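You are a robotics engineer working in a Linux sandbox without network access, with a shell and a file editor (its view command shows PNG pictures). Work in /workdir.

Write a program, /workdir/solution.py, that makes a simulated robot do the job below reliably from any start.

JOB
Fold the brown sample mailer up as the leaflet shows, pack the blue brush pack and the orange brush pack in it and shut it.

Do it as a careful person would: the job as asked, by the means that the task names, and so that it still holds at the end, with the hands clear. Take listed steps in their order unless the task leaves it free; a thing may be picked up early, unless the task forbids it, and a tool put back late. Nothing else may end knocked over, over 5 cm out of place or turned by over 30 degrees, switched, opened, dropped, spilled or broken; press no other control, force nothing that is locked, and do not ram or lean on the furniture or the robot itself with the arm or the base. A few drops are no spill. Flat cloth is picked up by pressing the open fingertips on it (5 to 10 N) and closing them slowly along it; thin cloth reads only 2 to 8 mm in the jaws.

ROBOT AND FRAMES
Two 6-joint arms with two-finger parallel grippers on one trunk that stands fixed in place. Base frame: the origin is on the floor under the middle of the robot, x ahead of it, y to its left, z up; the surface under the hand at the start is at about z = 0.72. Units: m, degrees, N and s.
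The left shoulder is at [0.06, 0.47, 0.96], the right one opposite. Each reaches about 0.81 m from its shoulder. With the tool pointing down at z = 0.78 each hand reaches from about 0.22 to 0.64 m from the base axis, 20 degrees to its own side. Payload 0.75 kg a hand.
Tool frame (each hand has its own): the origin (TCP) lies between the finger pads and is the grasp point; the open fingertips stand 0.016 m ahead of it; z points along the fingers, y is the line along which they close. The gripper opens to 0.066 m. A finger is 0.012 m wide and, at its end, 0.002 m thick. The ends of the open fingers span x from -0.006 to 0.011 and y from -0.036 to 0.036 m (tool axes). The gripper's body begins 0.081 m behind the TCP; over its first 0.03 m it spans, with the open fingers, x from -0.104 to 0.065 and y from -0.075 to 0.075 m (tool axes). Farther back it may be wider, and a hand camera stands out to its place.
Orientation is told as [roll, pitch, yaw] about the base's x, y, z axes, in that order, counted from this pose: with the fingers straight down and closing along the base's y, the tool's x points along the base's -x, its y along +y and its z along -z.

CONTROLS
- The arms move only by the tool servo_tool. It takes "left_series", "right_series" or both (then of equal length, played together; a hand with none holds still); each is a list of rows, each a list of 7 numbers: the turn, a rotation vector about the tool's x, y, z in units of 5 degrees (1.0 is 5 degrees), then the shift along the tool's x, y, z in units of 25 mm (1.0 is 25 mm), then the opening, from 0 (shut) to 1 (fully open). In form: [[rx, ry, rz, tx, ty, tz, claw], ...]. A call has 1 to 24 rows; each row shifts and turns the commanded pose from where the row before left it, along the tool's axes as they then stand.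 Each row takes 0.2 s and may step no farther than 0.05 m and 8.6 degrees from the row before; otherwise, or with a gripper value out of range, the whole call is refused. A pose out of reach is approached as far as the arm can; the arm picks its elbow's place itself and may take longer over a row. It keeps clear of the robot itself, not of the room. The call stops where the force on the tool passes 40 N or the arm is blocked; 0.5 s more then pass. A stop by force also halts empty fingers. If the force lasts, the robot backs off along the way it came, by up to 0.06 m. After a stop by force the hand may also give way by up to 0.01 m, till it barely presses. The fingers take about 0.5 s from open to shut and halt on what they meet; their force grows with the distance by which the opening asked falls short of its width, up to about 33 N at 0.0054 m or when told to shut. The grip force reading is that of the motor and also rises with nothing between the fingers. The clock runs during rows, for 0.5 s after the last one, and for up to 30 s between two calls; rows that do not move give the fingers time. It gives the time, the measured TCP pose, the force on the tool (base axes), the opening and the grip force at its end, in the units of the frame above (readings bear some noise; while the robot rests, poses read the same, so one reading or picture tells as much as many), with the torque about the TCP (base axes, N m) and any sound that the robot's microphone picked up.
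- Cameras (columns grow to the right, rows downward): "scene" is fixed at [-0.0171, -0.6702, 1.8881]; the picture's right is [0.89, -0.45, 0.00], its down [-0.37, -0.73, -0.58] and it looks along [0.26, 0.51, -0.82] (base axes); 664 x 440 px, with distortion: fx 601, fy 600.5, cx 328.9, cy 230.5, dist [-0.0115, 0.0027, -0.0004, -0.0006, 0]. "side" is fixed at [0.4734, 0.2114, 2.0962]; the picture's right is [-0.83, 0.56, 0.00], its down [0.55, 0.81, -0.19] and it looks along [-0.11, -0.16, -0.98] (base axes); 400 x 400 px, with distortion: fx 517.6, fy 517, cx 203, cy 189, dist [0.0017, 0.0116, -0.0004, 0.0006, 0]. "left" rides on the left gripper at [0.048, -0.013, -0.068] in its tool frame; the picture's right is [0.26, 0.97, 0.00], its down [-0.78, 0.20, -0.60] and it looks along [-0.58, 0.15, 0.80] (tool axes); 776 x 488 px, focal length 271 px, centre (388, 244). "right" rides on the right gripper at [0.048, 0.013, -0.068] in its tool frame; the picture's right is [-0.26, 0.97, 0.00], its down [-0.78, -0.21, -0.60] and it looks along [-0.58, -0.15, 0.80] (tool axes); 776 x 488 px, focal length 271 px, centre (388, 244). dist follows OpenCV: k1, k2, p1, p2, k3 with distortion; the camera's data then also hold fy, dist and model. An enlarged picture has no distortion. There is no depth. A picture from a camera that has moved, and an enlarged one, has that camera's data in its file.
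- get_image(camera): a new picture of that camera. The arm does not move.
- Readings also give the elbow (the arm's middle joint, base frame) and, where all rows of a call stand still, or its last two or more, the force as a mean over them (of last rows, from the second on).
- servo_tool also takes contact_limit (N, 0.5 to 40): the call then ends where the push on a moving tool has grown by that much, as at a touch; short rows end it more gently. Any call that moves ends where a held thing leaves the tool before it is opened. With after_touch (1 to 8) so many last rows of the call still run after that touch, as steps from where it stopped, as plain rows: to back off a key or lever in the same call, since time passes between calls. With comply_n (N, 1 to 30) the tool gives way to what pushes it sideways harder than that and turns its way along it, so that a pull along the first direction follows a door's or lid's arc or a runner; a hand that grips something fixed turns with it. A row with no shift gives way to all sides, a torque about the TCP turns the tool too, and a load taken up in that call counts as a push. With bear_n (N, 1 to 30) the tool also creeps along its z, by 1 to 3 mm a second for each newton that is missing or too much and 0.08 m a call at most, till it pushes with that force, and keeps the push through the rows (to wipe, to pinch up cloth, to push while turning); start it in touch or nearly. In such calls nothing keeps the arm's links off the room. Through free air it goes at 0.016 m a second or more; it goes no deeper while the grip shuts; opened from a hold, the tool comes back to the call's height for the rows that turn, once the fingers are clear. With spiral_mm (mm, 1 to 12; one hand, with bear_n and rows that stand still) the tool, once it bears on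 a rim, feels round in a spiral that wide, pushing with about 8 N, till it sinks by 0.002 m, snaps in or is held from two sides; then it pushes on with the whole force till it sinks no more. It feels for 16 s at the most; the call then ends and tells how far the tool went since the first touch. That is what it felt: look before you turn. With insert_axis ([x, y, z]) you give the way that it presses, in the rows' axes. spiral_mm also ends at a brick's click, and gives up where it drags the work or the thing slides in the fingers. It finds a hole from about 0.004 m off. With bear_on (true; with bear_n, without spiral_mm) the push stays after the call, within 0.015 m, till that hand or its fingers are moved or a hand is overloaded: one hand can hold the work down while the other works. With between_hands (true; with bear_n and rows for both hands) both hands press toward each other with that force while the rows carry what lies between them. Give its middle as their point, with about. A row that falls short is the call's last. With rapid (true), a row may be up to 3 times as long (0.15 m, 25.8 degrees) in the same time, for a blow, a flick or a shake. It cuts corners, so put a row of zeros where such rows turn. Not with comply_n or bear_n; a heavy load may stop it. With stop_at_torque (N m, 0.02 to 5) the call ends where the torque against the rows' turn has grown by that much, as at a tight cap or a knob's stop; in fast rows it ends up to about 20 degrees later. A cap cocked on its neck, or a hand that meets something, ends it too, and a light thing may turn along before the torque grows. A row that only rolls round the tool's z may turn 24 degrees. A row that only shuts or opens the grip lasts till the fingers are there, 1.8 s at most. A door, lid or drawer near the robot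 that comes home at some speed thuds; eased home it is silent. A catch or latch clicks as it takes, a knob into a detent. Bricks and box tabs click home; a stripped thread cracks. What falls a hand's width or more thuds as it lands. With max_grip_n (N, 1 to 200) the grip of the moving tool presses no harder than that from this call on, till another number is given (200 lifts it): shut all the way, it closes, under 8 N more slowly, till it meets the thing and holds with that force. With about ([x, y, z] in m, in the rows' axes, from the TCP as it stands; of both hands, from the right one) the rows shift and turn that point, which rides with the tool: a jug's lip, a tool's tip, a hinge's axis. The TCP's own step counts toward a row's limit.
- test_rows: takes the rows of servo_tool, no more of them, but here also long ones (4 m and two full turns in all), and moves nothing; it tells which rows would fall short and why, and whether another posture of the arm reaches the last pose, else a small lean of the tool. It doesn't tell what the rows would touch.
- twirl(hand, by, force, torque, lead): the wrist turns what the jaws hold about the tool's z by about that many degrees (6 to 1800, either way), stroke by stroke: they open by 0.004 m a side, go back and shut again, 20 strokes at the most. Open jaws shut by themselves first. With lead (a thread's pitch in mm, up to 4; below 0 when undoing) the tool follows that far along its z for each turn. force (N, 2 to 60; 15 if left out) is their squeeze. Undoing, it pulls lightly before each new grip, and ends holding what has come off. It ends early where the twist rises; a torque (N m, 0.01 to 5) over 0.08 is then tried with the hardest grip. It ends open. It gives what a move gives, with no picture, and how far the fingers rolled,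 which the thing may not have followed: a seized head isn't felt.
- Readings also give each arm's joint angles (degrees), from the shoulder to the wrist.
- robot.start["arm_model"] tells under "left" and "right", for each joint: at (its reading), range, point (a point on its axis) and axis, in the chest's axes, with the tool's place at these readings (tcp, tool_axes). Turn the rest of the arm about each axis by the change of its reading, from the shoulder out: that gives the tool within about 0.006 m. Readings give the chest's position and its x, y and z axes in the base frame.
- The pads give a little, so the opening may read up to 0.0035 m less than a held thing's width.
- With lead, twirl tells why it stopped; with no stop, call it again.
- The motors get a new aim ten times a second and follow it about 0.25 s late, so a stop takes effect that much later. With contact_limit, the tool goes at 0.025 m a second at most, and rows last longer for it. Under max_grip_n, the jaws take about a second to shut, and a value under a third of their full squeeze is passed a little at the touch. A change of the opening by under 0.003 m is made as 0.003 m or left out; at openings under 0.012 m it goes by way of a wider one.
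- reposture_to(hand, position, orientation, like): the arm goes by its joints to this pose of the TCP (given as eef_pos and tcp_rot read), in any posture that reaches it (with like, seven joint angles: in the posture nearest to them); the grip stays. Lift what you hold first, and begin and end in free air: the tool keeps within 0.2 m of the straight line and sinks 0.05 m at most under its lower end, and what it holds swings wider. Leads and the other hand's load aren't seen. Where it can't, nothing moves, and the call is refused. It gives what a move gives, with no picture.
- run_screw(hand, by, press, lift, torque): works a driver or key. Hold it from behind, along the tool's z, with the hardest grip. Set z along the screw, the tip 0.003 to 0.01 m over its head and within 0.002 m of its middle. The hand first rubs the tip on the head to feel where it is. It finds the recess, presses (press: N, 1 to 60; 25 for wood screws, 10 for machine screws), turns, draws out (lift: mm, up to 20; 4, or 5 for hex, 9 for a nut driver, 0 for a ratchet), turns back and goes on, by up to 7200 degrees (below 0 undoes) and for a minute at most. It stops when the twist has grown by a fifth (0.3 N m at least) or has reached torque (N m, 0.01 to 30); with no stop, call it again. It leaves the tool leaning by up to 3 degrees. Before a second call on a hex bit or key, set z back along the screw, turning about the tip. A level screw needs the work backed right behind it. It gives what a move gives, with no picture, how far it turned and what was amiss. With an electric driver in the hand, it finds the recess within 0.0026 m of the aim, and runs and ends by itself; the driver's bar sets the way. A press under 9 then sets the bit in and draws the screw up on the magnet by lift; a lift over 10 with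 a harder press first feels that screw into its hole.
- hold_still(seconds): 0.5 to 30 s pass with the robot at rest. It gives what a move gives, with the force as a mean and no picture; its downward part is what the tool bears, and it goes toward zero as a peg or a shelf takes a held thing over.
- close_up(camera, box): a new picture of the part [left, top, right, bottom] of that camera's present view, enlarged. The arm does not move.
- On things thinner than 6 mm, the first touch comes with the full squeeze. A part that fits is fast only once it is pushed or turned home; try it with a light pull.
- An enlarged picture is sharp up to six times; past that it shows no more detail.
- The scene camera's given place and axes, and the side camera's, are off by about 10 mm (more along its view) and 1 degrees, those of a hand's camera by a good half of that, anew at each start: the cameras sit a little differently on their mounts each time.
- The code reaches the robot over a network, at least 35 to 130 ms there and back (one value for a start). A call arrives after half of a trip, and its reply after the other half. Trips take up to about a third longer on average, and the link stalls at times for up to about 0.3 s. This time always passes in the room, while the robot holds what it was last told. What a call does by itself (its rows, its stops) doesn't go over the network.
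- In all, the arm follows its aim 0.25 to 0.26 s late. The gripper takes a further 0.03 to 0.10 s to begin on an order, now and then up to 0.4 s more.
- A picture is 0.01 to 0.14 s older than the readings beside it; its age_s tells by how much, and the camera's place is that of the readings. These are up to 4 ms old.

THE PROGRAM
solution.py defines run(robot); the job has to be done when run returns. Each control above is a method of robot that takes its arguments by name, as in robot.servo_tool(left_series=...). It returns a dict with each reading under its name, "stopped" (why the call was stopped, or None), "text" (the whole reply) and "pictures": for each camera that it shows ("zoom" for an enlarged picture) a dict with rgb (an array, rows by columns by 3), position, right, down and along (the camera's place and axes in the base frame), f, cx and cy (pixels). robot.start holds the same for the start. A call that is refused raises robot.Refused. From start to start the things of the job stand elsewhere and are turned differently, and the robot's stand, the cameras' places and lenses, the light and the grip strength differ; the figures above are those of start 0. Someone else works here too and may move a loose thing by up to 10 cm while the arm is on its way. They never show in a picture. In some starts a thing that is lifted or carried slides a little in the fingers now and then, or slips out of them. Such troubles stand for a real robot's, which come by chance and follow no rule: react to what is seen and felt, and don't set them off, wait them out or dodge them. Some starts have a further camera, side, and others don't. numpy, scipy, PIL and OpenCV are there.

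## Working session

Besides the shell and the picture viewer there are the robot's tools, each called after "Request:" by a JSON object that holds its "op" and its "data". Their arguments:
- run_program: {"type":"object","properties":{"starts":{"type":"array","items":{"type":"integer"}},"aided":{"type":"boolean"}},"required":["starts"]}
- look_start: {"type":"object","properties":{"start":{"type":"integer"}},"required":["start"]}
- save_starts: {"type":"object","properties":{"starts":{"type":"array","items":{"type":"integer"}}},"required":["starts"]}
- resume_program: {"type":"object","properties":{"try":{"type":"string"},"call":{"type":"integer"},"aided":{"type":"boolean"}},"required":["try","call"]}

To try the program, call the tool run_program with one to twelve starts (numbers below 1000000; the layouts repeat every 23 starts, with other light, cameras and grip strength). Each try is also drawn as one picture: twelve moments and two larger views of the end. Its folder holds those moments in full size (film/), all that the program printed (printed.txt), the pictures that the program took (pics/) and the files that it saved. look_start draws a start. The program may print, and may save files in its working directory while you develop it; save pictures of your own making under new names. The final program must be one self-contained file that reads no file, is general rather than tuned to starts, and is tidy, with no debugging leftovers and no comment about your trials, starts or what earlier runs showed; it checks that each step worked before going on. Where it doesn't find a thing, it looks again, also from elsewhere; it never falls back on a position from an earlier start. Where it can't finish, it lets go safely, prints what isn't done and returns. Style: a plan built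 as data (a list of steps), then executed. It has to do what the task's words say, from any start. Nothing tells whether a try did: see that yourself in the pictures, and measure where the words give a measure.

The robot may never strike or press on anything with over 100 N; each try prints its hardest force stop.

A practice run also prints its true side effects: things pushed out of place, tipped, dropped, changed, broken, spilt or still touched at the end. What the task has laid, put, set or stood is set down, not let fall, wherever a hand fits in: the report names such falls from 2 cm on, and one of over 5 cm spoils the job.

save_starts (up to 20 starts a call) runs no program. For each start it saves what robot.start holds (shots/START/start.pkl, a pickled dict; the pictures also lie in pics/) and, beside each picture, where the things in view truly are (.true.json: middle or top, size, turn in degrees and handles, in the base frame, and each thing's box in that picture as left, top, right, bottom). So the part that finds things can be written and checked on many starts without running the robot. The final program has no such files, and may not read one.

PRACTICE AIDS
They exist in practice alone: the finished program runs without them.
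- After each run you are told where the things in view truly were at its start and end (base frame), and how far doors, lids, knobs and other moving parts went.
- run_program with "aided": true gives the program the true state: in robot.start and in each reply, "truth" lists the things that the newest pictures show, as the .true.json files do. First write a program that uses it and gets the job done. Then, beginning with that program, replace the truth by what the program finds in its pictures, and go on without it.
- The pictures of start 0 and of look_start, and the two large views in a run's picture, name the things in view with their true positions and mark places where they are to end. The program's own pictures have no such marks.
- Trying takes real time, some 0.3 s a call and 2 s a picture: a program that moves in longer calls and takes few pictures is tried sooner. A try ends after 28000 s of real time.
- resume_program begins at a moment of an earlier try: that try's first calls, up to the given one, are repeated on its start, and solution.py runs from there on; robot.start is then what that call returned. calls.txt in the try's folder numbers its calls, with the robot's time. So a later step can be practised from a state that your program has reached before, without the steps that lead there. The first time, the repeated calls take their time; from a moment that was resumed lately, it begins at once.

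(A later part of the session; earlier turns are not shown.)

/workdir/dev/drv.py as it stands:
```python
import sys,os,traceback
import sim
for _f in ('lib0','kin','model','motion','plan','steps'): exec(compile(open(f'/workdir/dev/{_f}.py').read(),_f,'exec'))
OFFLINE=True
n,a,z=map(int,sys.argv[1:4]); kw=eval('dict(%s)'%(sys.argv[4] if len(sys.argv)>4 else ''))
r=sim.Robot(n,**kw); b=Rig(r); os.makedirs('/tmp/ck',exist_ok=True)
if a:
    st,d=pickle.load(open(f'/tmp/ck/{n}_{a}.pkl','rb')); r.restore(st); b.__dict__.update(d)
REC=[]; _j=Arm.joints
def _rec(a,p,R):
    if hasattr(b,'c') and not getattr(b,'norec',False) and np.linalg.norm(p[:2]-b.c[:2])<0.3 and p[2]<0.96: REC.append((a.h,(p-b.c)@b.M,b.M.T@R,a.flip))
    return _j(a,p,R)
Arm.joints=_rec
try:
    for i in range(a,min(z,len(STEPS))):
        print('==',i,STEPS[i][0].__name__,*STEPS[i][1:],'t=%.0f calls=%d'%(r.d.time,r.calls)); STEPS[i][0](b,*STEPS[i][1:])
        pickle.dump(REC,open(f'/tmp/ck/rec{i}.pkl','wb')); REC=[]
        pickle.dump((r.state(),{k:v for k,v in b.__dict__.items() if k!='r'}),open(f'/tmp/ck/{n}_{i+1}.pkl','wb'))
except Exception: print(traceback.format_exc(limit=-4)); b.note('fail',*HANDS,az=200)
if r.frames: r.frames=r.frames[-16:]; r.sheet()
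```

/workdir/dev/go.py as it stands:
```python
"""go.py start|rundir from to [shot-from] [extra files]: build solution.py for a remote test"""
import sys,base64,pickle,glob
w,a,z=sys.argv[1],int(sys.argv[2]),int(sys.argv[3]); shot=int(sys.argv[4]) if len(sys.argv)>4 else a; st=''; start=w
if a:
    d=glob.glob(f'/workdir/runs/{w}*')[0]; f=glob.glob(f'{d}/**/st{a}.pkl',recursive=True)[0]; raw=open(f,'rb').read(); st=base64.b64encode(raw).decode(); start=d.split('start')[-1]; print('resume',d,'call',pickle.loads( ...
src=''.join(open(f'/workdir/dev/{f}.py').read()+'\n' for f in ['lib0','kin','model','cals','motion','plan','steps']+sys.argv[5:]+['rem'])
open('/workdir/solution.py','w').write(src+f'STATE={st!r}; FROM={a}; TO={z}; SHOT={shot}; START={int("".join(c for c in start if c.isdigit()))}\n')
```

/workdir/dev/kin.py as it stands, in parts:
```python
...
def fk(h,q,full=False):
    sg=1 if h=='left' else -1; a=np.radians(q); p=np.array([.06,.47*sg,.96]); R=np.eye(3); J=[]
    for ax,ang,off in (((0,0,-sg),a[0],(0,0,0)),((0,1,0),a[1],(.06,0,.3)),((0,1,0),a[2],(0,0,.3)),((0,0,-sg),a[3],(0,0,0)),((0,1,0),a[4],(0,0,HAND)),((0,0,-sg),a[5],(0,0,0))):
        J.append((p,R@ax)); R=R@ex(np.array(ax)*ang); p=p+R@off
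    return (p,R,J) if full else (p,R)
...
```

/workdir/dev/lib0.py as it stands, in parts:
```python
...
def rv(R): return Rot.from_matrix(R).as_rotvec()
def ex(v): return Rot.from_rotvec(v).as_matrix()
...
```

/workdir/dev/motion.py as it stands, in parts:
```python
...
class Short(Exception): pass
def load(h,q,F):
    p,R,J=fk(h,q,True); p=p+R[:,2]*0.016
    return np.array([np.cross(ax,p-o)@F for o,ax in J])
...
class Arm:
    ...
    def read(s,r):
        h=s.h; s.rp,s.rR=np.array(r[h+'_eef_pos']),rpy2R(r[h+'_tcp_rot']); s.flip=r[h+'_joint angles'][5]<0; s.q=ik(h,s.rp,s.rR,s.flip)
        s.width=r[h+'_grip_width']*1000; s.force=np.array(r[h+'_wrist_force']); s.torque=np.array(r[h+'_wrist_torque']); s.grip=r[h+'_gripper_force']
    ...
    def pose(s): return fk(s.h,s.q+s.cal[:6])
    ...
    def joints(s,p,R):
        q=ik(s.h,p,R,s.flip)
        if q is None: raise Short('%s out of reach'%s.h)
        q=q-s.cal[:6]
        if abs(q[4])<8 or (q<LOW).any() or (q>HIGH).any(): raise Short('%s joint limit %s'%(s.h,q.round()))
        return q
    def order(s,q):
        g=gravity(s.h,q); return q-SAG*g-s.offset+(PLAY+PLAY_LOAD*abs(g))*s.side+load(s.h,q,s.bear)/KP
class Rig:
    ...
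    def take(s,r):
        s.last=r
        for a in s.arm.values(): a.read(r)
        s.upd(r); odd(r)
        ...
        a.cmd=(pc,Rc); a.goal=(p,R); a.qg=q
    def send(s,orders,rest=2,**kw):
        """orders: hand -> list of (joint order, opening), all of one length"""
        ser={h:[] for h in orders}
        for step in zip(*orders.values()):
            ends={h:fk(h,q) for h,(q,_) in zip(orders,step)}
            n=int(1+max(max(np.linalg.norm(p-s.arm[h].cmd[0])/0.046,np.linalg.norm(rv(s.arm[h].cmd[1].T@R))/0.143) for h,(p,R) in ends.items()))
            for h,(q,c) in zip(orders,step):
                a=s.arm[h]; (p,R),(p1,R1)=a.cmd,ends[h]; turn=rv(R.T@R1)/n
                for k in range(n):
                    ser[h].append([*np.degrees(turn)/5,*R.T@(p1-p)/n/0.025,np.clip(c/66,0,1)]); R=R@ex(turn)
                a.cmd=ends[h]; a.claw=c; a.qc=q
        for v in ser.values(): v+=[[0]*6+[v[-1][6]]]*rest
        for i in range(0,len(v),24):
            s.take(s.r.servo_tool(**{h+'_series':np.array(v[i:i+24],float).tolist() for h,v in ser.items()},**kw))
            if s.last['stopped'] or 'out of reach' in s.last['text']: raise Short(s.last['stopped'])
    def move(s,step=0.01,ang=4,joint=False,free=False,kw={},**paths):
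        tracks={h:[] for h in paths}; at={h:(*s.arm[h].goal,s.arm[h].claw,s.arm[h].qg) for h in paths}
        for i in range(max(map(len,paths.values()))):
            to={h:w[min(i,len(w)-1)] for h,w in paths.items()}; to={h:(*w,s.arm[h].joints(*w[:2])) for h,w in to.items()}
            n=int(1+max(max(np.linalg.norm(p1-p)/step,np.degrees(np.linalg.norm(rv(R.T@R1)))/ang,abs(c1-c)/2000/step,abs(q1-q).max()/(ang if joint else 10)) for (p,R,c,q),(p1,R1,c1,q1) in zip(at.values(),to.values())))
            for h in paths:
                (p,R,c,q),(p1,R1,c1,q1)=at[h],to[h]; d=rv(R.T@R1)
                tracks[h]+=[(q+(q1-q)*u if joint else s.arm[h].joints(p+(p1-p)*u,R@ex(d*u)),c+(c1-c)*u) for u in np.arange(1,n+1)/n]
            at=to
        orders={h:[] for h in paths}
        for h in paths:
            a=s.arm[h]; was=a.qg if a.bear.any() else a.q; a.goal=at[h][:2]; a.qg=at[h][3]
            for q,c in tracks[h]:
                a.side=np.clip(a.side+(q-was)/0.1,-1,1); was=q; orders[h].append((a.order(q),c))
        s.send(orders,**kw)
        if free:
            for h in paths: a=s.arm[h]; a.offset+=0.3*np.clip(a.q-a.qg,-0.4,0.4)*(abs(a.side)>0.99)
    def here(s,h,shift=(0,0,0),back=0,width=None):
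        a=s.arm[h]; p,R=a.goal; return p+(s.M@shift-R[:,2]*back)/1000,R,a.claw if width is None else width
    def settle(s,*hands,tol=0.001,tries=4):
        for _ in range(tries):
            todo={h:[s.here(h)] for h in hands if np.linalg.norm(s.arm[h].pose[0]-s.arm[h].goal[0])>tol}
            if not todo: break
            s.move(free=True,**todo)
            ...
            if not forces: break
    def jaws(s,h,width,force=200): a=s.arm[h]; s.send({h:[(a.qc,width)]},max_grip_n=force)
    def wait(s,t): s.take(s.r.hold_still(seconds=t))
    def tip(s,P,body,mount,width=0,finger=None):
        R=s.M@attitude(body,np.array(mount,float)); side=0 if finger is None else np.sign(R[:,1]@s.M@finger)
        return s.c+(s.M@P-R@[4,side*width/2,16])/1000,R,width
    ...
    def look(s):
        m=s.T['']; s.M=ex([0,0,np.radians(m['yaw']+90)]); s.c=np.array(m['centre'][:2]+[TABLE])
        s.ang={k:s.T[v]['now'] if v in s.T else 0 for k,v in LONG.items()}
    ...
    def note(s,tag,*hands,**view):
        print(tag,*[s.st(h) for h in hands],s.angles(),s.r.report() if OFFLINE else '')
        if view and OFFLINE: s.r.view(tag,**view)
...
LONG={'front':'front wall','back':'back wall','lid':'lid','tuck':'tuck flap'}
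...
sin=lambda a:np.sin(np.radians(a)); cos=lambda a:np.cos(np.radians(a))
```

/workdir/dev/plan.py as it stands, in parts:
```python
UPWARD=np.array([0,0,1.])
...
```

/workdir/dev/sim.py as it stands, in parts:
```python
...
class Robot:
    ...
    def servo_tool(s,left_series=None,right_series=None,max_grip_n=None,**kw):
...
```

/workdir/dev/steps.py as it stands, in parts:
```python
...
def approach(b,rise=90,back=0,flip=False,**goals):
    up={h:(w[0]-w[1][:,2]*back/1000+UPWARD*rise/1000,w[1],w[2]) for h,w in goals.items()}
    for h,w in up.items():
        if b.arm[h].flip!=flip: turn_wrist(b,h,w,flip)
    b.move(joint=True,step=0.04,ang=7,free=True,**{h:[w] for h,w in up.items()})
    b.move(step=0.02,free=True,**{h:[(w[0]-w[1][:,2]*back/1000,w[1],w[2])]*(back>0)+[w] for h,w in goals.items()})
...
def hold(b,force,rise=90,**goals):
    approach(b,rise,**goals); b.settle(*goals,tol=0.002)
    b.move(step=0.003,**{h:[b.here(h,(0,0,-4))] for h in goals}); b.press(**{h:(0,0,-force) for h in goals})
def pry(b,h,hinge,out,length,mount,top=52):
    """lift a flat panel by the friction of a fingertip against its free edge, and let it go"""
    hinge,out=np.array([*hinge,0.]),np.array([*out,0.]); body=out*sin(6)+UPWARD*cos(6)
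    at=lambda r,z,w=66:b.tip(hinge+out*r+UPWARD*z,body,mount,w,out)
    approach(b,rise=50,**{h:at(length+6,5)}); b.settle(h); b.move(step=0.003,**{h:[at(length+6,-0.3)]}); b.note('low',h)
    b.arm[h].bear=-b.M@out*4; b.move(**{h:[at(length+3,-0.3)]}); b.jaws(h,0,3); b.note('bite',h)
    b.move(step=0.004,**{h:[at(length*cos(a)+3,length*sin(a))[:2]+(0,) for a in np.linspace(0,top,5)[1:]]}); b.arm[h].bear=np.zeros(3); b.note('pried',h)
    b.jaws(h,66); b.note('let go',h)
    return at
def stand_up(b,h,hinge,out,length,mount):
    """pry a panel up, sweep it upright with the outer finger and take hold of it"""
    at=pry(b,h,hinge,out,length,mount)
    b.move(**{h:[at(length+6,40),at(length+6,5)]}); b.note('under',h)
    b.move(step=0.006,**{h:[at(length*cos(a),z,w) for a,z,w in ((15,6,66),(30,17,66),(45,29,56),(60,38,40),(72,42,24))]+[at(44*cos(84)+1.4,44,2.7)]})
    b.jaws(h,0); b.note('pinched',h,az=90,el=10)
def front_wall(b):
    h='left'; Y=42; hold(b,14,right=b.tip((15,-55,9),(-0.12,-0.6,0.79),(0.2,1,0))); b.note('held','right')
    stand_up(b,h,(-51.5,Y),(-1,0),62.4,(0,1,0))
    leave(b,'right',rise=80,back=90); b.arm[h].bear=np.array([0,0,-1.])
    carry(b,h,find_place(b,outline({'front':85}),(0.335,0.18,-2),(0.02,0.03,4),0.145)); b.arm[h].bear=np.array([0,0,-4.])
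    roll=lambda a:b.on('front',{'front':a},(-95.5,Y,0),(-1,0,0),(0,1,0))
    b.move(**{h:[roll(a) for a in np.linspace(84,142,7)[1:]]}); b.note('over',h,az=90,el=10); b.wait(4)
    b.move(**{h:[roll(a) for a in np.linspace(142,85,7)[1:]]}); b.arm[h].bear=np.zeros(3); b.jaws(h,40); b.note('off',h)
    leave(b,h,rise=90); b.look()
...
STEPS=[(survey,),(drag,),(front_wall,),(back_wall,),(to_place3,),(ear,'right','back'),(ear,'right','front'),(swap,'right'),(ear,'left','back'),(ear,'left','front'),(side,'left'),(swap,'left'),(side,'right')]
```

View /workdir/runs/032_start12/film.png

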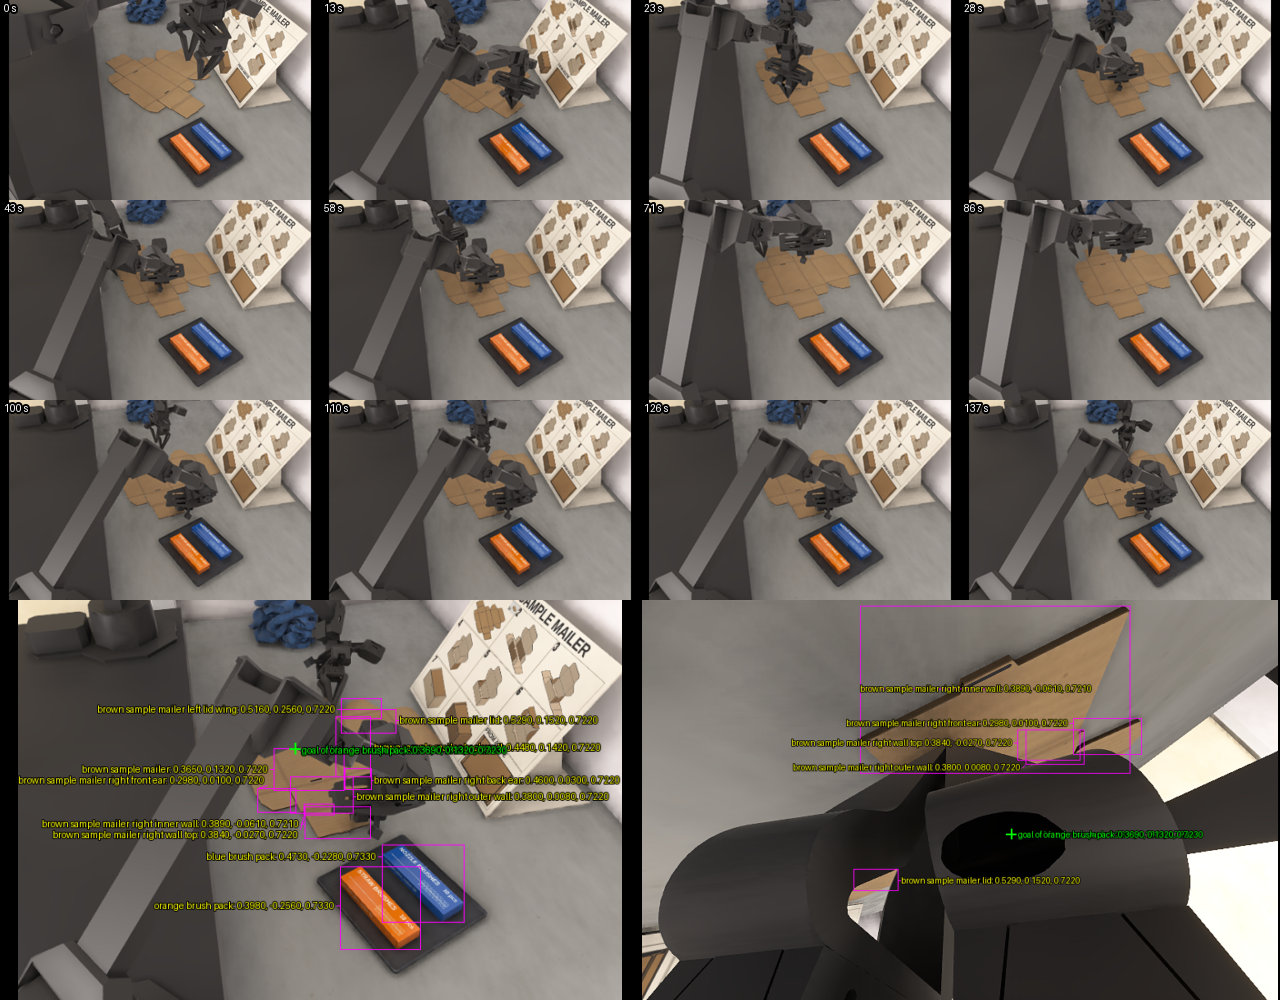

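```bash
cd /workdir/runs/032_start12; ls . film | tr '\n' ' '; cut -c1-150 calls.txt | sed -n 12,30p; cd /workdir/dev; python3 drv.py 12 2 4 | cut -c1-170
```

```text
.: calls.txt film film.png pics printed.txt solution.py st1.pkl st2.pkl st3.pkl v01_s2.jpg v02_fail.jpg  film: 00_0s.png 01_13s.png 02_23s.png 03_28s.png 04_43s.png 05_58s.png 06_71s.png 07_86s.png 08_100s.png 09_110s.png 10_126s.png 11_137s.png 12 23.2 s servo_tool
13 26.2 s servo_tool
14 28.3 s servo_tool
15 29.5 s servo_tool
16 31.0 s servo_tool
17 32.3 s servo_tool
18 37.8 s servo_tool
19 39.4 s servo_tool
20 41.0 s servo_tool
21 42.2 s servo_tool
22 43.5 s servo_tool
23 44.9 s servo_tool
24 46.2 s servo_tool
25 52.2 s servo_tool
26 56.5 s servo_tool
27 58.1 s servo_tool
28 60.5 s servo_tool
29 64.4 s servo_tool
30 65.6 s servo_tool
== 2 front_wall t=20 calls=13
held r[ 15 -55   6] F[ 0  1 14] w0  |m [0 0] -0 t0 R.tipp>floor:7 R.tipm>floor:7
low l[-87  42   4] F[-4  6 22] w66  |m [0 0] -0 t0 R.tipp>floor:7 R.tipm>floor:7 L.tipp>table:23
bite l[-82  41   4] F[-6  1  3] w63  |m [0 0] -0 t0 L.tipp>table:5 R.tipp>floor:8 R.tipm>floor:8 L.tipp>front:6
pried l[-61  42  54] F[-7  2  6] w49 front=54 |m [2 0] -1 t0 R.tipp>floor:10 R.tipm>floor:10 L.tipp>front:9
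let go l[-55  40  62] F[0 0 0] w66 front=31 |m [ 5 -1] -1 t0 R.tipp>floor:18 R.tipm>floor:18
under l[-87  42   8] F[0 0 0] w66  |m [ 5 -1] -1 t0 R.tipp>floor:12 R.tipm>floor:12
pinched l[-53  40  46] F[ 6 -3 -3] w2 front=84 fearR=-20 |m [3 1] -1 t0 R.tipp>floor:12 R.tipm>floor:12 L.tipp>front:35 L.tipm>front:37 R.rail>fearR:13
carried to [ 0.335  0.18  -2.   ] l[-56  42  44] F[-14   0   0] w2 back=1 fearR=-9 |m [0 2] -0 t1 R.tipp>floor:7 R.tipm>floor:7 L.tipp>front:44 L.tipm>front:56 R.rail>fea
over l[-17  42  27] F[-1 -1  2] w3 front=140 fearL=-2 topL=0 fearR=-5 |m [6 3] 0 t2 L.tipp>front:43 L.tipm>front:52
off l[-57  44  43] F[0 0 0] w40 front=83 back=0 fearL=0 fearR=-3 |m [-3  4] 0 t0 L.tipp>front:49 L.tipm>front:43
== 3 back_wall t=73 calls=35
low l[ 80 111   4] F[-5  2 20] w66 topR=-1 innerR=1 |m [0 0] 0 t0 R.tipm>innerR:7 R.tipp>innerR:5 L.tipp>table:23
bite l[ 80 107   4] F[1 6 0] w61  |m [0 0] -0 t0 L.tipp>table:9 R.tipp>innerR:7 R.tipm>innerR:9 L.tipp>bearL:6
pried l[82 91 46] F[-4  7 11] w41 bearL=64 |m [1 0] -0 t0 L.tipp>bearL:13 R.tipp>innerR:8 R.tipm>innerR:10
let go l[81 85 50] F[0 0 0] w66 bearL=39 |m [2 0] -0 t0 R.tipp>innerR:8 R.tipm>innerR:10
before l[ 97 136  34] F[0 0 0] w66  |m [0 0] 0 t0 R.tipp>innerR:8 R.tipm>innerR:10
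ear gripped l[ 98 102  14] F[-2 -4  8] w3 bearL=46 |m [1 0] -0 t0 R.tipp>innerR:9 R.tipm>innerR:11 L.tipp>bearL:17 L.tipm>bearL:18
roll l[ 41 107  45] F[0 2 3] w3 back=104 lid=2 bearL=1 |m [0 0] -0 t0 L.tipp>bearL:18 L.tipm>bearL:19 R.tipp>innerR:9 R.tipm>innerR:11 L.cam>innerL:1
rest l[ 70 105  43] F[0 0 0] w40 back=54 lid=-2 bearL=12 |m [1 0] -0 t0 L.tipp>bearL:20 L.tipm>bearL:18 L.cam>innerL:2 R.tipp>innerR:9 R.tipm>innerR:11
wall gripped l[83 81 47] F[ 1  1 -1] w3 lid=-0 bearL=-0 |m [-1  0] 0 t0 R.tipp>innerR:9 R.tipm>innerR:11 L.tipp>back:23 L.tipm>back:18 L.tipm>wingL:10 L.tipp>bearL:12 L.t
roll l[24 81 49] F[-2  0  5] w3 back=120 |m [0 0] 0 t0 L.tipp>back:24 L.tipm>back:23 L.tipp>wingL:16 L.tipm>wingL:17 L.tipp>bearL:11 L.tipm>bearL:14 R.tipp>innerR:9 R.tip
open l[ 4 85 38] F[2 0 5] w50 back=119 lid=5 bearL=3 |m [0 0] 0 t0 R.tipp>innerR:9 R.tipm>innerR:11 L.tipp>back:4
push l[-3 85 24] F[0 1 8] w50 front=80 back=138 lid=7 fearL=-4 bearL=-0 |m [0 0] 0 t0 L.tipp>back:7 R.tipp>innerR:9 R.tipm>innerR:11 L.finm>fearL:1
pressed l[-5 86 22] F[ 4  0 11] w51 front=78 back=141 tuck=1 fearL=-5 bearR=-2 |m [0 0] 0 t0 L.finm>fearL:1 L.tipp>back:11 R.tipp>innerR:9 R.tipm>innerR:11
off l[41 84 52] F[0 0 0] w50 front=83 back=84 lid=5 fearL=0 bearL=11 bearR=0 |m [-5  0] 1 t0 L.finm>fearL:0 L.tipp>back:11 R.tipp>innerR:10 R.tipm>innerR:12
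done l[ 57 156 173] F[0 0 0] w50  |m [-5 -2] 1 t0 R.tipp>innerR:8 R.tipm>innerR:11
```

```bash
cd /workdir/dev; python3 - <<'E'
s=open('motion.py').read()
a=s.index('    def send(s'); z=s.index('    def move(s')
s=s[:a]+'''    def send(s,orders,rest=2,**kw):
        """orders: hand -> list of (joint order, opening), all of one length"""
        hands=list(orders); steps=list(zip(*orders.values())); steps+=steps[-1:]*rest; slipped=False
        while steps:
            ser={h:[] for h in hands}; owner=[]; cmd={h:s.arm[h].cmd for h in hands}
            for i,step in enumerate(steps):
                ends={h:fk(h,q) for h,(q,_) in zip(hands,step)}
                n=int(1+max(max(np.linalg.norm(p-cmd[h][0])/0.046,np.linalg.norm(rv(cmd[h][1].T@R))/0.143) for h,(p,R) in ends.items()))
                if len(owner)+n>24: break
                for h,(q,c) in zip(hands,step):
                    (p,R),(p1,R1)=cmd[h],ends[h]; turn=rv(R.T@R1)/n
                    for k in range(n):
                        ser[h].append(np.round([*np.degrees(turn)/5,*R.T@(p1-p)/n/0.025,np.clip(c/66,0,1)],7).tolist()); R=R@ex(turn)
                cmd=ends; owner+=[i]*n
            s.take(s.r.servo_tool(**{h+'_series':v for h,v in ser.items()},**kw)); why=s.last['stopped']; done=owner[-1]
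            if why:
                row=re.search(r'row (\\d+)',why); done=owner[min(int(row[1]),len(owner))-1] if row else done; cmd={h:(s.arm[h].rp,s.arm[h].rR) for h in hands}
            for h,(q,c) in zip(hands,steps[done]): a=s.arm[h]; a.cmd=cmd[h]; a.claw=c; a.qc=q
            if why and 'held thing left' in why: slipped=True; steps=steps[min(done+1,len(steps)-1):]
            elif why or 'out of reach' in s.last['text']: raise Short(why)
            else: steps=steps[done+1:]
        return slipped
'''+s[z:]
s='import re\n'+s
s=s.replace("    def jaws(s,",'''    def ease(s,h,bear=(0,0,0),share=0.6):
        """take the weight off fingertips that stand on something"""
        a=s.arm[h]; a.goal=a.pose; a.qg=a.q.copy(); a.bear=np.array(bear,float); a.side=share*np.clip(load(h,a.q,UPWARD*5)/0.4,-1,1); s.send({h:[(a.order(a.q),a.claw)]},rest=1)
    def jaws(s,''')
open('motion.py','w').write(s)
s=open('steps.py').read()
a=s.index('def pry(b'); z=s.index('def stand_up(')
s=s[:a]+'''def pry(b,h,hinge,out,length,mount,top=52,squeeze=3,flip=False):
    """lift a flat panel by the friction of a fingertip against its free edge, and let it go"""
    hinge,out=np.array([*hinge,0.]),np.array([*out,0.]); body=out*sin(6)+UPWARD*cos(6)
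    at=lambda r,z,w=66:b.tip(hinge+out*r+UPWARD*z,body,mount,w,out)
    approach(b,rise=50,flip=flip,**{h:at(length+4.5,5)}); b.settle(h); b.move(step=0.002,**{h:[at(length+4.5,-0.8)]}); b.note('low',h)
    b.ease(h,-b.M@out*squeeze); b.note('eased',h); b.jaws(h,0,squeeze); b.note('bite',h)
    b.move(step=0.004,**{h:[at(length*cos(a)+3,length*sin(a))[:2]+(0,) for a in np.linspace(0,top,5)[1:]]}); b.arm[h].bear=np.zeros(3); b.note('pried',h)
    b.jaws(h,66); b.note('let go',h)
    return at
'''+s[z:]
s=s.replace("right=b.tip((15,-55,9),(-0.12,-0.6,0.79),(0.2,1,0))","right=b.tip((22,-55,9),(-0.12,-0.6,0.79),(0.6,1,0))")
open('steps.py','w').write(s)
E
python3 drv.py 12 2 4 | cut -c1-170 | head -20; python3 go.py 032 2 10 2
```

```text
== 2 front_wall t=20 calls=13
held r[ 22 -55   6] F[ 0  0 14] w0  |m [0 0] -0 t0 R.tipm>floor:10 R.tipp>floor:4
low l[-86  42   4] F[-5  6 25] w66  |m [0 0] -0 t0 R.tipp>floor:4 R.tipm>floor:10 L.tipp>table:26
eased l[-86  42   4] F[-3  2  7] w66  |m [0 0] -0 t0 L.tipp>table:23 R.tipp>floor:4 R.tipm>floor:10
bite l[-85  42   4] F[-6  2  0] w56  |m [0 0] -0 t0 R.tipp>floor:7 R.tipm>floor:13 L.tipp>front:6
pried l[-62  43  53] F[-7  3  6] w50 front=53 |m [2 0] -1 t0 R.tipp>floor:6 R.tipm>floor:13 L.tipp>front:9
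let go l[-56  40  62] F[0 0 0] w66 front=29 |m [ 6 -1] -1 t0 R.tipp>floor:12 R.tipm>floor:19
under l[-87  42   8] F[0 0 0] w66  |m [ 5 -1] -1 t0 R.tipp>floor:9 R.tipm>floor:15
pinched l[-53  39  47] F[ 7 -4 -2] w3 front=84 |m [3 0] -0 t0 R.tipp>floor:10 R.tipm>floor:15 L.tipp>front:36 L.tipm>front:36
carried to [ 0.335  0.18  -2.   ] l[-56  43  44] F[-1  0  1] w3  |m [0 3] -0 t0 R.tipp>floor:8 R.tipm>floor:13 L.tipp>front:43 L.tipm>front:55
over l[-17  42  27] F[-1 -1  2] w3 front=140 back=2 fearL=-2 topL=0 fearR=-2 |m [5 3] 0 t1 L.tipp>front:42 L.tipm>front:45
off l[-57  44  43] F[0 0 0] w40 front=83 back=0 fearL=0 fearR=0 |m [-3  5] 0 t0 L.tipp>front:37 L.tipm>front:43
== 3 back_wall t=73 calls=35
low l[ 80 110   4] F[-5  2 19] w66 topR=-1 innerR=1 |m [0 0] 0 t0 R.tipm>innerR:7 R.tipp>innerR:5 L.tipp>table:23
eased l[ 80 110   4] F[-1  2  6] w66  |m [0 0] 0 t0 L.tipp>table:19 R.tipp>innerR:5 R.tipm>innerR:7
bite l[ 81 111   4] F[1 6 0] w53  |m [1 0] -0 t0 R.tipp>innerR:7 R.tipm>innerR:9 L.tipp>bearL:6
pried l[82 92 46] F[-3  7 10] w40 bearL=63 |m [2 0] -0 t0 L.tipp>bearL:12 R.tipp>innerR:7 R.tipm>innerR:10
let go l[81 86 50] F[0 0 0] w66 bearL=38 |m [2 0] -1 t0 R.tipp>innerR:8 R.tipm>innerR:10
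before l[ 97 136  34] F[0 0 0] w66  |m [0 0] 0 t0 R.tipp>innerR:8 R.tipm>innerR:10
ear gripped l[ 98 102  14] F[0 2 2] w3 bearL=46 |m [1 0] -0 t0 R.tipp>innerR:9 R.tipm>innerR:11 L.tipp>bearL:17 L.tipm>bearL:17
resume /workdir/runs/032_start12 call 12
```

Request:
{"op": "resume_program", "data": {"try": "032_start12", "call": 12, "aided": true}}

```text
start 12: the program ran to its end; ended at 157 s after 55 calls; force stops 0; side effects: mailer right inner is still touched; picture: runs/033_start12/film.png
truly, at the start (base frame, m): brown sample mailer middle [0.359, 0.101, 0.721], turned -59.0 degrees; blue brush pack middle [0.473, -0.228, 0.733], turned -70.0 degrees; brown sample mailer inside top [0.362, 0.103, 0.723], turned -59.0 degrees; orange brush pack middle [0.398, -0.256, 0.733], turned -70.0 degrees; black sample tray middle [0.435, -0.242, 0.724], turned -160.0 degrees; brown sample mailer front wall middle [0.288, 0.058, 0.721], turned to 0.0 degrees (shut 90.0, open 0.0); brown sample mailer left outer wall middle [0.295, 0.208, 0.721], turned to -0.0 degrees (shut 90.0, open 0.0); brown sample mailer back wall middle [0.43, 0.143, 0.721], turned to -0.0 degrees (shut 90.0, open 0.0); brown sample mailer left front ear middle [0.231, 0.155, 0.721], turned to -0.0 degrees (shut 90.0, open 0.0); brown sample mailer left back ear middle [0.371, 0.239, 0.721], turned to 0.0 degrees (shut 90.0, open 0.0); brown sample mailer left wall top middle [0.277, 0.238, 0.721], turned to -0.0 degrees (shut 90.0, open 0.0); brown sample mailer right outer wall middle [0.423, -0.007, 0.721], turned to -0.0 degrees (shut 90.0, open 0.0); brown sample mailer right front ear middle [0.347, -0.038, 0.721], turned to -0.0 degrees (shut 90.0, open 0.0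); brown sample mailer left inner wall middle [0.259, 0.267, 0.721], turned to -0.0 degrees (shut 90.0, open 0.0); brown sample mailer right back ear middle [0.487, 0.046, 0.721], turned to 0.0 degrees (shut 90.0, open 0.0); brown sample mailer right inner wall middle [0.459, -0.066, 0.721], turned to -0.0 degrees (shut 90.0, open 0.0)
truly, at the end (base frame, m): brown sample mailer middle [0.369, 0.131, 0.722], turned -85.0 degrees; blue brush pack middle [0.473, -0.228, 0.733], turned -70.0 degrees; brown sample mailer inside top [0.373, 0.131, 0.723], turned -85.0 degrees; orange brush pack middle [0.398, -0.256, 0.733], turned -70.0 degrees; brown sample mailer right inner wall middle [0.386, -0.062, 0.721], turned to 0.3 degrees (shut 90.0, open 0.0); brown sample mailer left back ear middle [0.44, 0.25, 0.722], turned to 0.0 degrees (shut 90.0, open 0.0); brown sample mailer right wall top middle [0.383, -0.028, 0.721], turned to -0.2 degrees (shut 90.0, open 0.0); brown sample mailer left outer wall middle [0.358, 0.256, 0.722], turned to -0.0 degrees (shut 90.0, open 0.0); brown sample mailer right outer wall middle [0.38, 0.007, 0.722], turned to -0.0 degrees (shut 90.0, open 0.0); brown sample mailer left wall top middle [0.354, 0.29, 0.722], turned to 0.3 degrees (shut 90.0, open 0.0); brown sample mailer left lid wing middle [0.523, 0.25, 0.722], turned to 0.0 degrees (shut 90.0, open 0.0); brown sample mailer left inner wall middle [0.351, 0.324, 0.722], turned to -0.0 degrees (shut 90.0, open 0.0); brown sample mailer right back ear middle [0.46, 0.026, 0.722], turned to 0.0 degrees (shut 90.0, open 0.0); brown sample mailer back wall middle [0.452, 0.138, 0.722], turned to 0.0 degrees (shut 90.0, open 0.0); brown sample mailer right front ear middle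 [0.297, 0.012, 0.722], turned to 0.0 degrees (shut 90.0, open 0.0); brown sample mailer left front ear middle [0.277, 0.236, 0.722], turned to 0.0 degrees (shut 90.0, open 0.0)
truly, parts that move: brown sample mailer front wall turns from 90 (shut) to 0 (open) degrees: 0 at the start, 0 to 0.8 on the way, 0.1 at the end; brown sample mailer left outer wall turns from 90 (shut) to 0 (open) degrees: -0 at the start, -0 to 0.1 on the way, -0 at the end; brown sample mailer back wall turns from 90 (shut) to 0 (open) degrees: -0 at the start, -0 to -0 on the way, 0 at the end; brown sample mailer left front ear turns from 90 (shut) to 0 (open) degrees: -0 at the start, -0 to 0.1 on the way, 0 at the end; brown sample mailer left back ear turns from 90 (shut) to 0 (open) degrees: 0 at the start, 0 to 1.3 on the way, 0 at the end; brown sample mailer left wall top turns from 90 (shut) to 0 (open) degrees: -0 at the start, -0 to 0.5 on the way, 0.3 at the end; brown sample mailer right outer wall turns from 90 (shut) to 0 (open) degrees: -0 at the start, -0 to 0.2 on the way, -0 at the end; brown sample mailer right front ear turns from 90 (shut) to 0 (open) degrees: -0 at the start, -0 to -0 on the way, 0 at the end
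== 2 front_wall 23.2 12
held r[ 22 -55   6] F[ 7  7 15] w0  |m [-1 -1] 0 t0 
low l[-86  43   4] F[-3  6  8] w66  |m [-1 -2] 0 t0 
eased l[-85  43   5] F[ 0  1 -2] w66  |m [-1 -2] 0 t0 
bite l[-86  43   5] F[-4  1 -1] w53  |m [ 0 -2] -1 t0 
pried l[-56  43  54] F[ 1  1 -2] w0  |m [ 1 -2] -2 t0 
let go l[-56  42  55] F[ 0  1 -1] w66  |m [ 1 -2] -2 t0 
under l[-89  45   6] F[0 2 1] w66  |m [ 1 -2] -2 t0 
pinched l[-57  42  45] F[ 0  0 -3] w0  |m [ 1 -2] -2 t0 
carried to [ 0.335  0.18  -2.   ] l[-56  42  43] F[ 1 -2 -1] w0  |m [ 32 -48] 8 t0 
over l[-19  43  26] F[-4  1  2] w0  |m [ 32 -48] 8 t0 
off l[-56  42  44] F[ 2 -2 -2] w40  |m [ 32 -48] 8 t0 
== 3 back_wall 86.5 38
low l[ 79 110   5] F[-8  6  8] w66  |m [0 0] 0 t0 
eased l[ 78 107   6] F[-1  1 -2] w66  |m [0 0] 0 t0 
bite l[ 81 109   7] F[0 3 0] w50 bearL=1 |m [3 0] -1 t0 
pried l[80 85 45] F[-1  0 -2] w2  |m [4 0] -1 t0 
let go l[80 83 45] F[ 0  0 -2] w66  |m [4 0] -1 t0 
before l[ 97 136  34] F[-1  0  0] w66  |m [0 0] 0 t0 
ear gripped l[ 97 102  12] F[ 0 -1  1] w0 bearL=-0 |m [0 0] 0 t0 
roll l[ 41 106  46] F[ 2  0 -4] w0  |m [0 0] 0 t0 
rest l[ 70 104  45] F[ 1  0 -3] w40  |m [0 0] 0 t0 
Traceback (most recent call last):
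  File "solution.py", line 466, in back_wall
    th=b.ang[name]; b.move(**{h:[deep(th,110,40),deep(th,81,40)]}); b.jaws(h,0); b.note('wall gripped',h); b.arm[h].bear=np.array([0,0,-2.])
                    ~~~~~~^^^^^^^^^^^^^^^^^^^^^^^^^^^^^^^^^^^^^^^^
  File "solution.py", line 217, in move
    to={h:w[min(i,len(w)-1)] for h,w in paths.items()}; to={h:(*w,s.arm[h].joints(*w[:2])) for h,w in to.items()}
                                                                  ~~~~~~~~~~~~~~~^^^^^^^^
  File "solution.py", line 176, in joints
    if abs(q[4])<8 or (q<LOW).any() or (q>HIGH).any(): raise Short('%s joint limit %s'%(s.h,q.round()))
                                                       ^^^^^^^^^^^^^^^^^^^^^^^^^^^^^^^^^^^^^^^^^^^^^^^^
<run_path>.Short: left joint limit [   2.   78.   65. -104.  -98.  121.]

fail l[ 70 104  45] F[ 1  0 -3] w40 r[  21 -203    6] F[ 1  0 16] w0  |m [0 0] 0 t0
```

```bash
cd /workdir/dev; python3 - <<'E'
s=open('motion.py').read()
a=s.index('    def ease(s'); z=s.index('    def jaws(s')
s=s[:a]+'''    def creep(s,h,shift,rows,width,**kw):
        """ramp the order slowly, with no allowance for the joints' friction, so that the hand makes no jump"""
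        a=s.arm[h]; p,R=a.goal; dq=a.joints(p+s.M@shift/1000,R)-a.qg
        s.send({h:[(a.qc+dq*k/rows,width) for k in range(1,rows+1)]},rest=0,**kw)
        a.goal=a.pose; a.qg=a.q.copy(); a.side=np.clip(a.side+dq/0.2,-1,1)
'''+s[z:]
open('motion.py','w').write(s)
E
cat > x1.py <<'E'
def fine(b,tag,h,out,panel):
    a=b.arm[h]; p,R=a.pose; s=np.sign(R[:,1]@b.M@out); t=(p+R@[0.004,s*a.width/2000,0.016]-b.c)@b.M*1000
    m=b.T['']; print('  ',tag,t.round(1),'w%.1f g%.1f'%(a.width,a.grip),(a.force@b.M).round(),b.T[LONG[panel]]['now'] if LONG[panel] in b.T else '?',((np.array(m['centre'])-b.c)@b.M*1000).round()[:2])
def trial(b,h,panel,hinge,out,length,mount,lean,squeeze,inward):
    b.look(); print('trial',panel,lean,squeeze,inward)
    hinge,out=np.array([*hinge,0.]),np.array([*out,0.]); body=out*sin(lean)+UPWARD*cos(lean)
    at=lambda r,z,w=66:b.tip(hinge+out*r+UPWARD*z,body,mount,w,out)
    if b.arm[h].goal[0][2]>0.78: approach(b,rise=50,**{h:at(length+4.5,5)})
    else: b.move(**{h:[at(length+7,5),at(length+4.5,5)]})
    b.settle(h); b.move(step=0.002,**{h:[at(length+4.5,-0.8)]}); fine(b,'low',h,out,panel)
    z0=b.arm[h].pose[0][2]
    for k in range(4):
        b.creep(h,UPWARD*4-out*inward,8,0,max_grip_n=squeeze); fine(b,'up',h,out,panel)
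        if b.arm[h].pose[0][2]>z0+0.003: break
    b.jaws(h,66)
def exp(b):
    hold(b,14,right=b.tip((22,-55,9),(-0.12,-0.6,0.79),(0.6,1,0)))
    for v in ((6,3,0),(6,3,2),(15,3,1),(6,1.5,1),(6,5,0)): trial(b,'left','front',(-51.5,42),(-1,0),62.4,(0,1,0),*v)
STEPS[2]=(exp,)
E
python3 go.py 032 2 3 9 x1
```

```text
resume /workdir/runs/032_start12 call 12
```

Request:
{"op": "resume_program", "data": {"try": "032_start12", "call": 12, "aided": true}}

```text
start 12: the program ran to its end; ended at 85 s after 29 calls; force stops 0; side effects: mailer is still touched; picture: runs/034_start12/film.png
truly, at the start (base frame, m): brown sample mailer middle [0.359, 0.101, 0.721], turned -59.0 degrees; blue brush pack middle [0.473, -0.228, 0.733], turned -70.0 degrees; brown sample mailer inside top [0.362, 0.103, 0.723], turned -59.0 degrees; orange brush pack middle [0.398, -0.256, 0.733], turned -70.0 degrees; black sample tray middle [0.435, -0.242, 0.724], turned -160.0 degrees; brown sample mailer front wall middle [0.288, 0.058, 0.721], turned to 0.0 degrees (shut 90.0, open 0.0); brown sample mailer left outer wall middle [0.295, 0.208, 0.721], turned to -0.0 degrees (shut 90.0, open 0.0); brown sample mailer back wall middle [0.43, 0.143, 0.721], turned to -0.0 degrees (shut 90.0, open 0.0); brown sample mailer left front ear middle [0.231, 0.155, 0.721], turned to -0.0 degrees (shut 90.0, open 0.0); brown sample mailer left back ear middle [0.371, 0.239, 0.721], turned to 0.0 degrees (shut 90.0, open 0.0); brown sample mailer left wall top middle [0.277, 0.238, 0.721], turned to -0.0 degrees (shut 90.0, open 0.0); brown sample mailer right outer wall middle [0.423, -0.007, 0.721], turned to -0.0 degrees (shut 90.0, open 0.0); brown sample mailer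 right front ear middle [0.347, -0.038, 0.721], turned to -0.0 degrees (shut 90.0, open 0.0); brown sample mailer left inner wall middle [0.259, 0.267, 0.721], turned to -0.0 degrees (shut 90.0, open 0.0); brown sample mailer right back ear middle [0.487, 0.046, 0.721], turned to 0.0 degrees (shut 90.0, open 0.0); brown sample mailer right inner wall middle [0.459, -0.066, 0.721], turned to -0.0 degrees (shut 90.0, open 0.0)
truly, at the end (base frame, m): brown sample mailer middle [0.373, 0.137, 0.721], turned -87.0 degrees; blue brush pack middle [0.473, -0.228, 0.733], turned -70.0 degrees; brown sample mailer inside top [0.377, 0.137, 0.723], turned -87.0 degrees; orange brush pack middle [0.398, -0.256, 0.733], turned -70.0 degrees; brown sample mailer front wall middle [0.291, 0.132, 0.722], turned to 0.9 degrees (shut 90.0, open 0.0); brown sample mailer left front ear middle [0.285, 0.244, 0.722], turned to 0.1 degrees (shut 90.0, open 0.0); brown sample mailer right outer wall middle [0.381, 0.012, 0.722], turned to 0.1 degrees (shut 90.0, open 0.0); brown sample mailer right back ear middle [0.461, 0.03, 0.722], turned to 0.1 degrees (shut 90.0, open 0.0); brown sample mailer back wall middle [0.456, 0.142, 0.722], turned to 0.0 degrees (shut 90.0, open 0.0); brown sample mailer right wall top middle [0.383, -0.023, 0.722], turned to -0.1 degrees (shut 90.0, open 0.0); brown sample mailer right front ear middle [0.299, 0.02, 0.722], turned to 0.0 degrees (shut 90.0, open 0.0); brown sample mailer left outer wall middle [0.366, 0.262, 0.722], turned to 0.1 degrees (shut 90.0, open 0.0); brown sample mailer right inner wall middle [0.385, -0.056, 0.722], turned to 0.1 degrees (shut 90.0, open 0.0); brown sample mailer left wall top middle [0.364, 0.297, 0.722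], turned to 0.4 degrees (shut 90.0, open 0.0); brown sample mailer right lid wing middle [0.544, 0.042, 0.722], turned to 0.0 degrees (shut 90.0, open 0.0); brown sample mailer lid middle [0.538, 0.147, 0.722], turned to -0.0 degrees (shut 90.0, open 0.0)
truly, parts that move: brown sample mailer front wall turns from 90 (shut) to 0 (open) degrees: 0 at the start, 0 to 2.9 on the way, 0.9 at the end; brown sample mailer left outer wall turns from 90 (shut) to 0 (open) degrees: -0 at the start, -0 to 0.1 on the way, 0.1 at the end; brown sample mailer back wall turns from 90 (shut) to 0 (open) degrees: -0 at the start, -0 to 0.1 on the way, 0 at the end; brown sample mailer left front ear turns from 90 (shut) to 0 (open) degrees: -0 at the start, -0 to 0.1 on the way, 0.1 at the end; brown sample mailer left back ear turns from 90 (shut) to 0 (open) degrees: 0 at the start, 0 to 0.1 on the way, 0.1 at the end; brown sample mailer left wall top turns from 90 (shut) to 0 (open) degrees: -0 at the start, -0 to 0.5 on the way, 0.4 at the end; brown sample mailer right outer wall turns from 90 (shut) to 0 (open) degrees: -0 at the start, -0 to 0.2 on the way, 0.1 at the end; brown sample mailer right front ear turns from 90 (shut) to 0 (open) degrees: -0 at the start, -0 to -0 on the way, 0 at the end
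== 2 exp 23.2 12
trial front 6 3 0
   low [-119.2   41.6    0.9] w66.0 g0.1 [-5.  5. 12.] 0.1 [-1. -1.]
   up [-113.2   41.3    1.5] w51.5 g1.9 [-4.  2.  1.] 0.2 [-1. -1.]
   up [-111.9   41.7    1.3] w46.5 g1.8 [-4. -0. -1.] 0.2 [-0. -1.]
   up [-109.6   44.1    2.2] w38.0 g1.3 [-4. -2. -2.] 0.7 [ 2. -1.]
   up [-107.4   45.6    3.2] w31.0 g2.6 [-4. -2. -3.] 1.6 [ 3. -1.]
trial front 6 3 2
   low [-119.2   43.5    1. ] w66.0 g0.0 [-6.  8. 14.] 1.2 [0. 0.]
   up [-118.9   43.5    0.8] w63.8 g2.7 [-7.  5. 10.] 1.2 [-1.  0.]
   up [-112.    44.3    2.2] w51.5 g1.6 [-4.  2.  0.] 1.8 [0. 0.]
   up [-111.1   44.8    2.6] w49.0 g1.5 [-5.  0. -2.] 2.1 [ 1. -0.]
   up [-110.    46.4    3.4] w49.0 g1.3 [-5. -1. -3.] 2.9 [ 2. -0.]
trial front 15 3 1
Traceback (most recent call last):
  File "solution.py", line 523, in trial
    else: b.move(**{h:[at(length+7,5),at(length+4.5,5)]})
          ~~~~~~^^^^^^^^^^^^^^^^^^^^^^^^^^^^^^^^^^^^^^^^^
  File "solution.py", line 217, in move
    to={h:w[min(i,len(w)-1)] for h,w in paths.items()}; to={h:(*w,s.arm[h].joints(*w[:2])) for h,w in to.items()}
                                                                  ~~~~~~~~~~~~~~~^^^^^^^^
  File "solution.py", line 176, in joints
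    if abs(q[4])<8 or (q<LOW).any() or (q>HIGH).any(): raise Short('%s joint limit %s'%(s.h,q.round()))
                                                       ^^^^^^^^^^^^^^^^^^^^^^^^^^^^^^^^^^^^^^^^^^^^^^^^
<run_path>.Short: left joint limit [  60.   27.  123.  -31.   29. -183.]

fail l[-91  43   6] F[0 0 0] w66 r[ 23 -54   6] F[ 3  0 17] w0  |m [0 0] 0 t0
```

```bash
cd /workdir/dev; python3 - <<'E'
s=open('motion.py').read()
a=s.index('    def creep(s'); z=s.index('    def jaws(s')
s=s[:a]+'''    def ease(s,h,bear,width,rows=6,share=0.5,**kw):
        """gently take the weight off fingertips that stand on something"""
        a=s.arm[h]; a.goal=a.pose; a.qg=a.q.copy(); a.bear=np.array(bear,float); a.side=share*np.clip(load(h,a.q,UPWARD*5)/0.4,-1,1); dq=a.order(a.q)-a.qc
        s.send({h:[(a.qc+dq*k/rows,width) for k in range(1,rows+1)]},**kw)
    def finger(s,h,way):
        """where the tip of the finger on that side is (mm, mailer frame)"""
        a=s.arm[h]; p,R=a.pose; return (p+R@[0.004,np.sign(R[:,1]@s.M@way)*a.width/2000,0.016]-s.c)@s.M*1000
'''+s[z:]
s=s.replace("def move(s,step=0.01,ang=4,joint=False,free=False,kw={},**paths):","def move(s,step=0.01,ang=4,joint=False,free=False,soft=0.1,kw={},**paths):").replace("a.side+(q-was)/0.1,-1,1)","a.side+(q-was)/soft,-1,1)")
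open('motion.py','w').write(s)
s=open('steps.py').read()
a=s.index('def pry(b'); z=s.index('def stand_up(')
s=s[:a]+'''def pry(b,h,hinge,out,length,mount,top=52,squeeze=3,flip=False):
    """lift a flat panel by the friction of a fingertip against its free edge, and let it go"""
    hinge,out=np.array([*hinge,0.]),np.array([*out,0.]); body=out*sin(6)+UPWARD*cos(6)
    at=lambda r,z,w=66:b.tip(hinge+out*r+UPWARD*z,body,mount,w,out)
    shut=lambda r,z:at(r,z)[:2]+(0,)
    def st(tag): b.note('%s %s'%(tag,(b.finger(h,out)-hinge).round(1)),h)
    approach(b,rise=50,flip=flip,**{h:at(length+4.5,5)})
    for attempt in range(4):
        b.settle(h); b.move(step=0.002,**{h:[at(length+4.5,-0.5)]}); st('low')
        b.ease(h,-b.M@out*squeeze,0,max_grip_n=squeeze); st('bite')
        b.move(step=0.0007,soft=0.3,**{h:[b.here(h,UPWARD*7-out*3)]}); st('lifted')
        if (b.finger(h,out)-hinge)@out>length-9:
            b.move(step=0.003,**{h:[shut(length*cos(a)+2,length*sin(a)) for a in np.linspace(0,top,5)[1:]]}); st('pried')
        held=np.hypot((b.finger(h,out)-hinge)@out,b.finger(h,out)[2])>length-8 and b.arm[h].width>15
        b.arm[h].bear=np.zeros(3); b.jaws(h,66); b.note('let go',h)
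        if held: return at
        b.look(); b.move(**{h:[at(length+8,30),at(length+4.5,5)]})
    raise Short('the panel does not lift')
'''+s[z:]
open('steps.py','w').write(s)
E
python3 drv.py 12 2 4 | cut -c1-170 | head -19; python3 go.py 032 2 10 2
```

```text
== 2 front_wall t=20 calls=13
held r[ 22 -55   6] F[ 0  0 14] w0  |m [0 0] -0 t0 R.tipm>floor:10 R.tipp>floor:4
low [-67.1   0.3   0.2] l[-86  42   4] F[-4  6 23] w66  |m [0 0] -0 t0 R.tipp>floor:4 R.tipm>floor:10 L.tipp>table:24
bite [-67.1   0.3   0.2] l[-87  42   3] F[-7  1 10] w63  |m [0 0] -0 t0 L.tipp>table:17 R.tipp>floor:4 R.tipm>floor:10
lifted [-58.8   2.5   6.7] l[-86  44   9] F[-6  1  0] w49 front=5 |m [3 0] -1 t0 L.tipp>table:8 R.tipp>floor:10 R.tipm>floor:16 L.tipp>front:9
pried [-34.3   1.6  50.7] l[-61  44  53] F[-7  3  6] w49 front=53 |m [3 0] -1 t0 R.tipp>floor:7 R.tipm>floor:14 L.tipp>front:9
let go l[-55  40  61] F[0 0 0] w66 front=30 |m [ 7 -1] -2 t0 R.tipp>floor:14 R.tipm>floor:21
under l[-87  42   8] F[0 0 0] w66  |m [ 7 -1] -2 t0 R.tipp>floor:10 R.tipm>floor:15
pinched l[-53  38  48] F[-2 -1  0] w3 front=84 |m [ 4 -1] -0 t0 R.tipp>floor:11 R.tipm>floor:16 L.tipp>front:34 L.tipm>front:37
carried to [ 0.335  0.18  -2.   ] l[-55  41  46] F[2 1 3] w3  |m [2 2] -0 t0 R.tipp>floor:6 R.tipm>floor:12 L.tipp>front:41 L.tipm>front:49
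over l[-16  42  29] F[-1  0  5] w3 front=141 back=1 fearL=-3 fearR=-2 |m [2 4] 0 t0 L.tipp>front:45 L.tipm>front:36
off l[-57  44  43] F[0 0 0] w40 front=83 back=0 fearL=0 fearR=0 |m [-2  5] -0 t0 L.tipp>front:47 L.tipm>front:43
== 3 back_wall t=76 calls=35
low [-0.2 52.6  0.2] l[ 80 110   4] F[-5  2 19] w66 topR=-1 |m [0 0] 0 t0 R.tipm>innerR:7 R.tipp>innerR:5 L.tipp>table:23
bite [ 1.3 47.7  0.9] l[ 81 114   3] F[1 6 0] w48 innerR=1 |m [1 0] -0 t0 R.tipp>innerR:7 R.tipm>innerR:10 L.tipp>bearL:6
lifted [ 0.9 47.3  7.9] l[ 81 110  11] F[1 6 1] w54 bearL=9 |m [1 0] -0 t0 L.tipp>bearL:6 R.tipp>innerR:7 R.tipm>innerR:9
pried [ 1.9 22.3 43.5] l[82 91 46] F[-3  7 10] w43 bearL=63 |m [1 0] -0 t0 L.tipp>bearL:12 R.tipp>innerR:7 R.tipm>innerR:10
let go l[81 85 50] F[0 0 0] w66 bearL=39 |m [2 0] -0 t0 R.tipp>innerR:8 R.tipm>innerR:10
before l[ 97 136  34] F[0 0 0] w66  |m [0 0] 0 t0 R.tipp>innerR:8 R.tipm>innerR:10
resume /workdir/runs/032_start12 call 12
```

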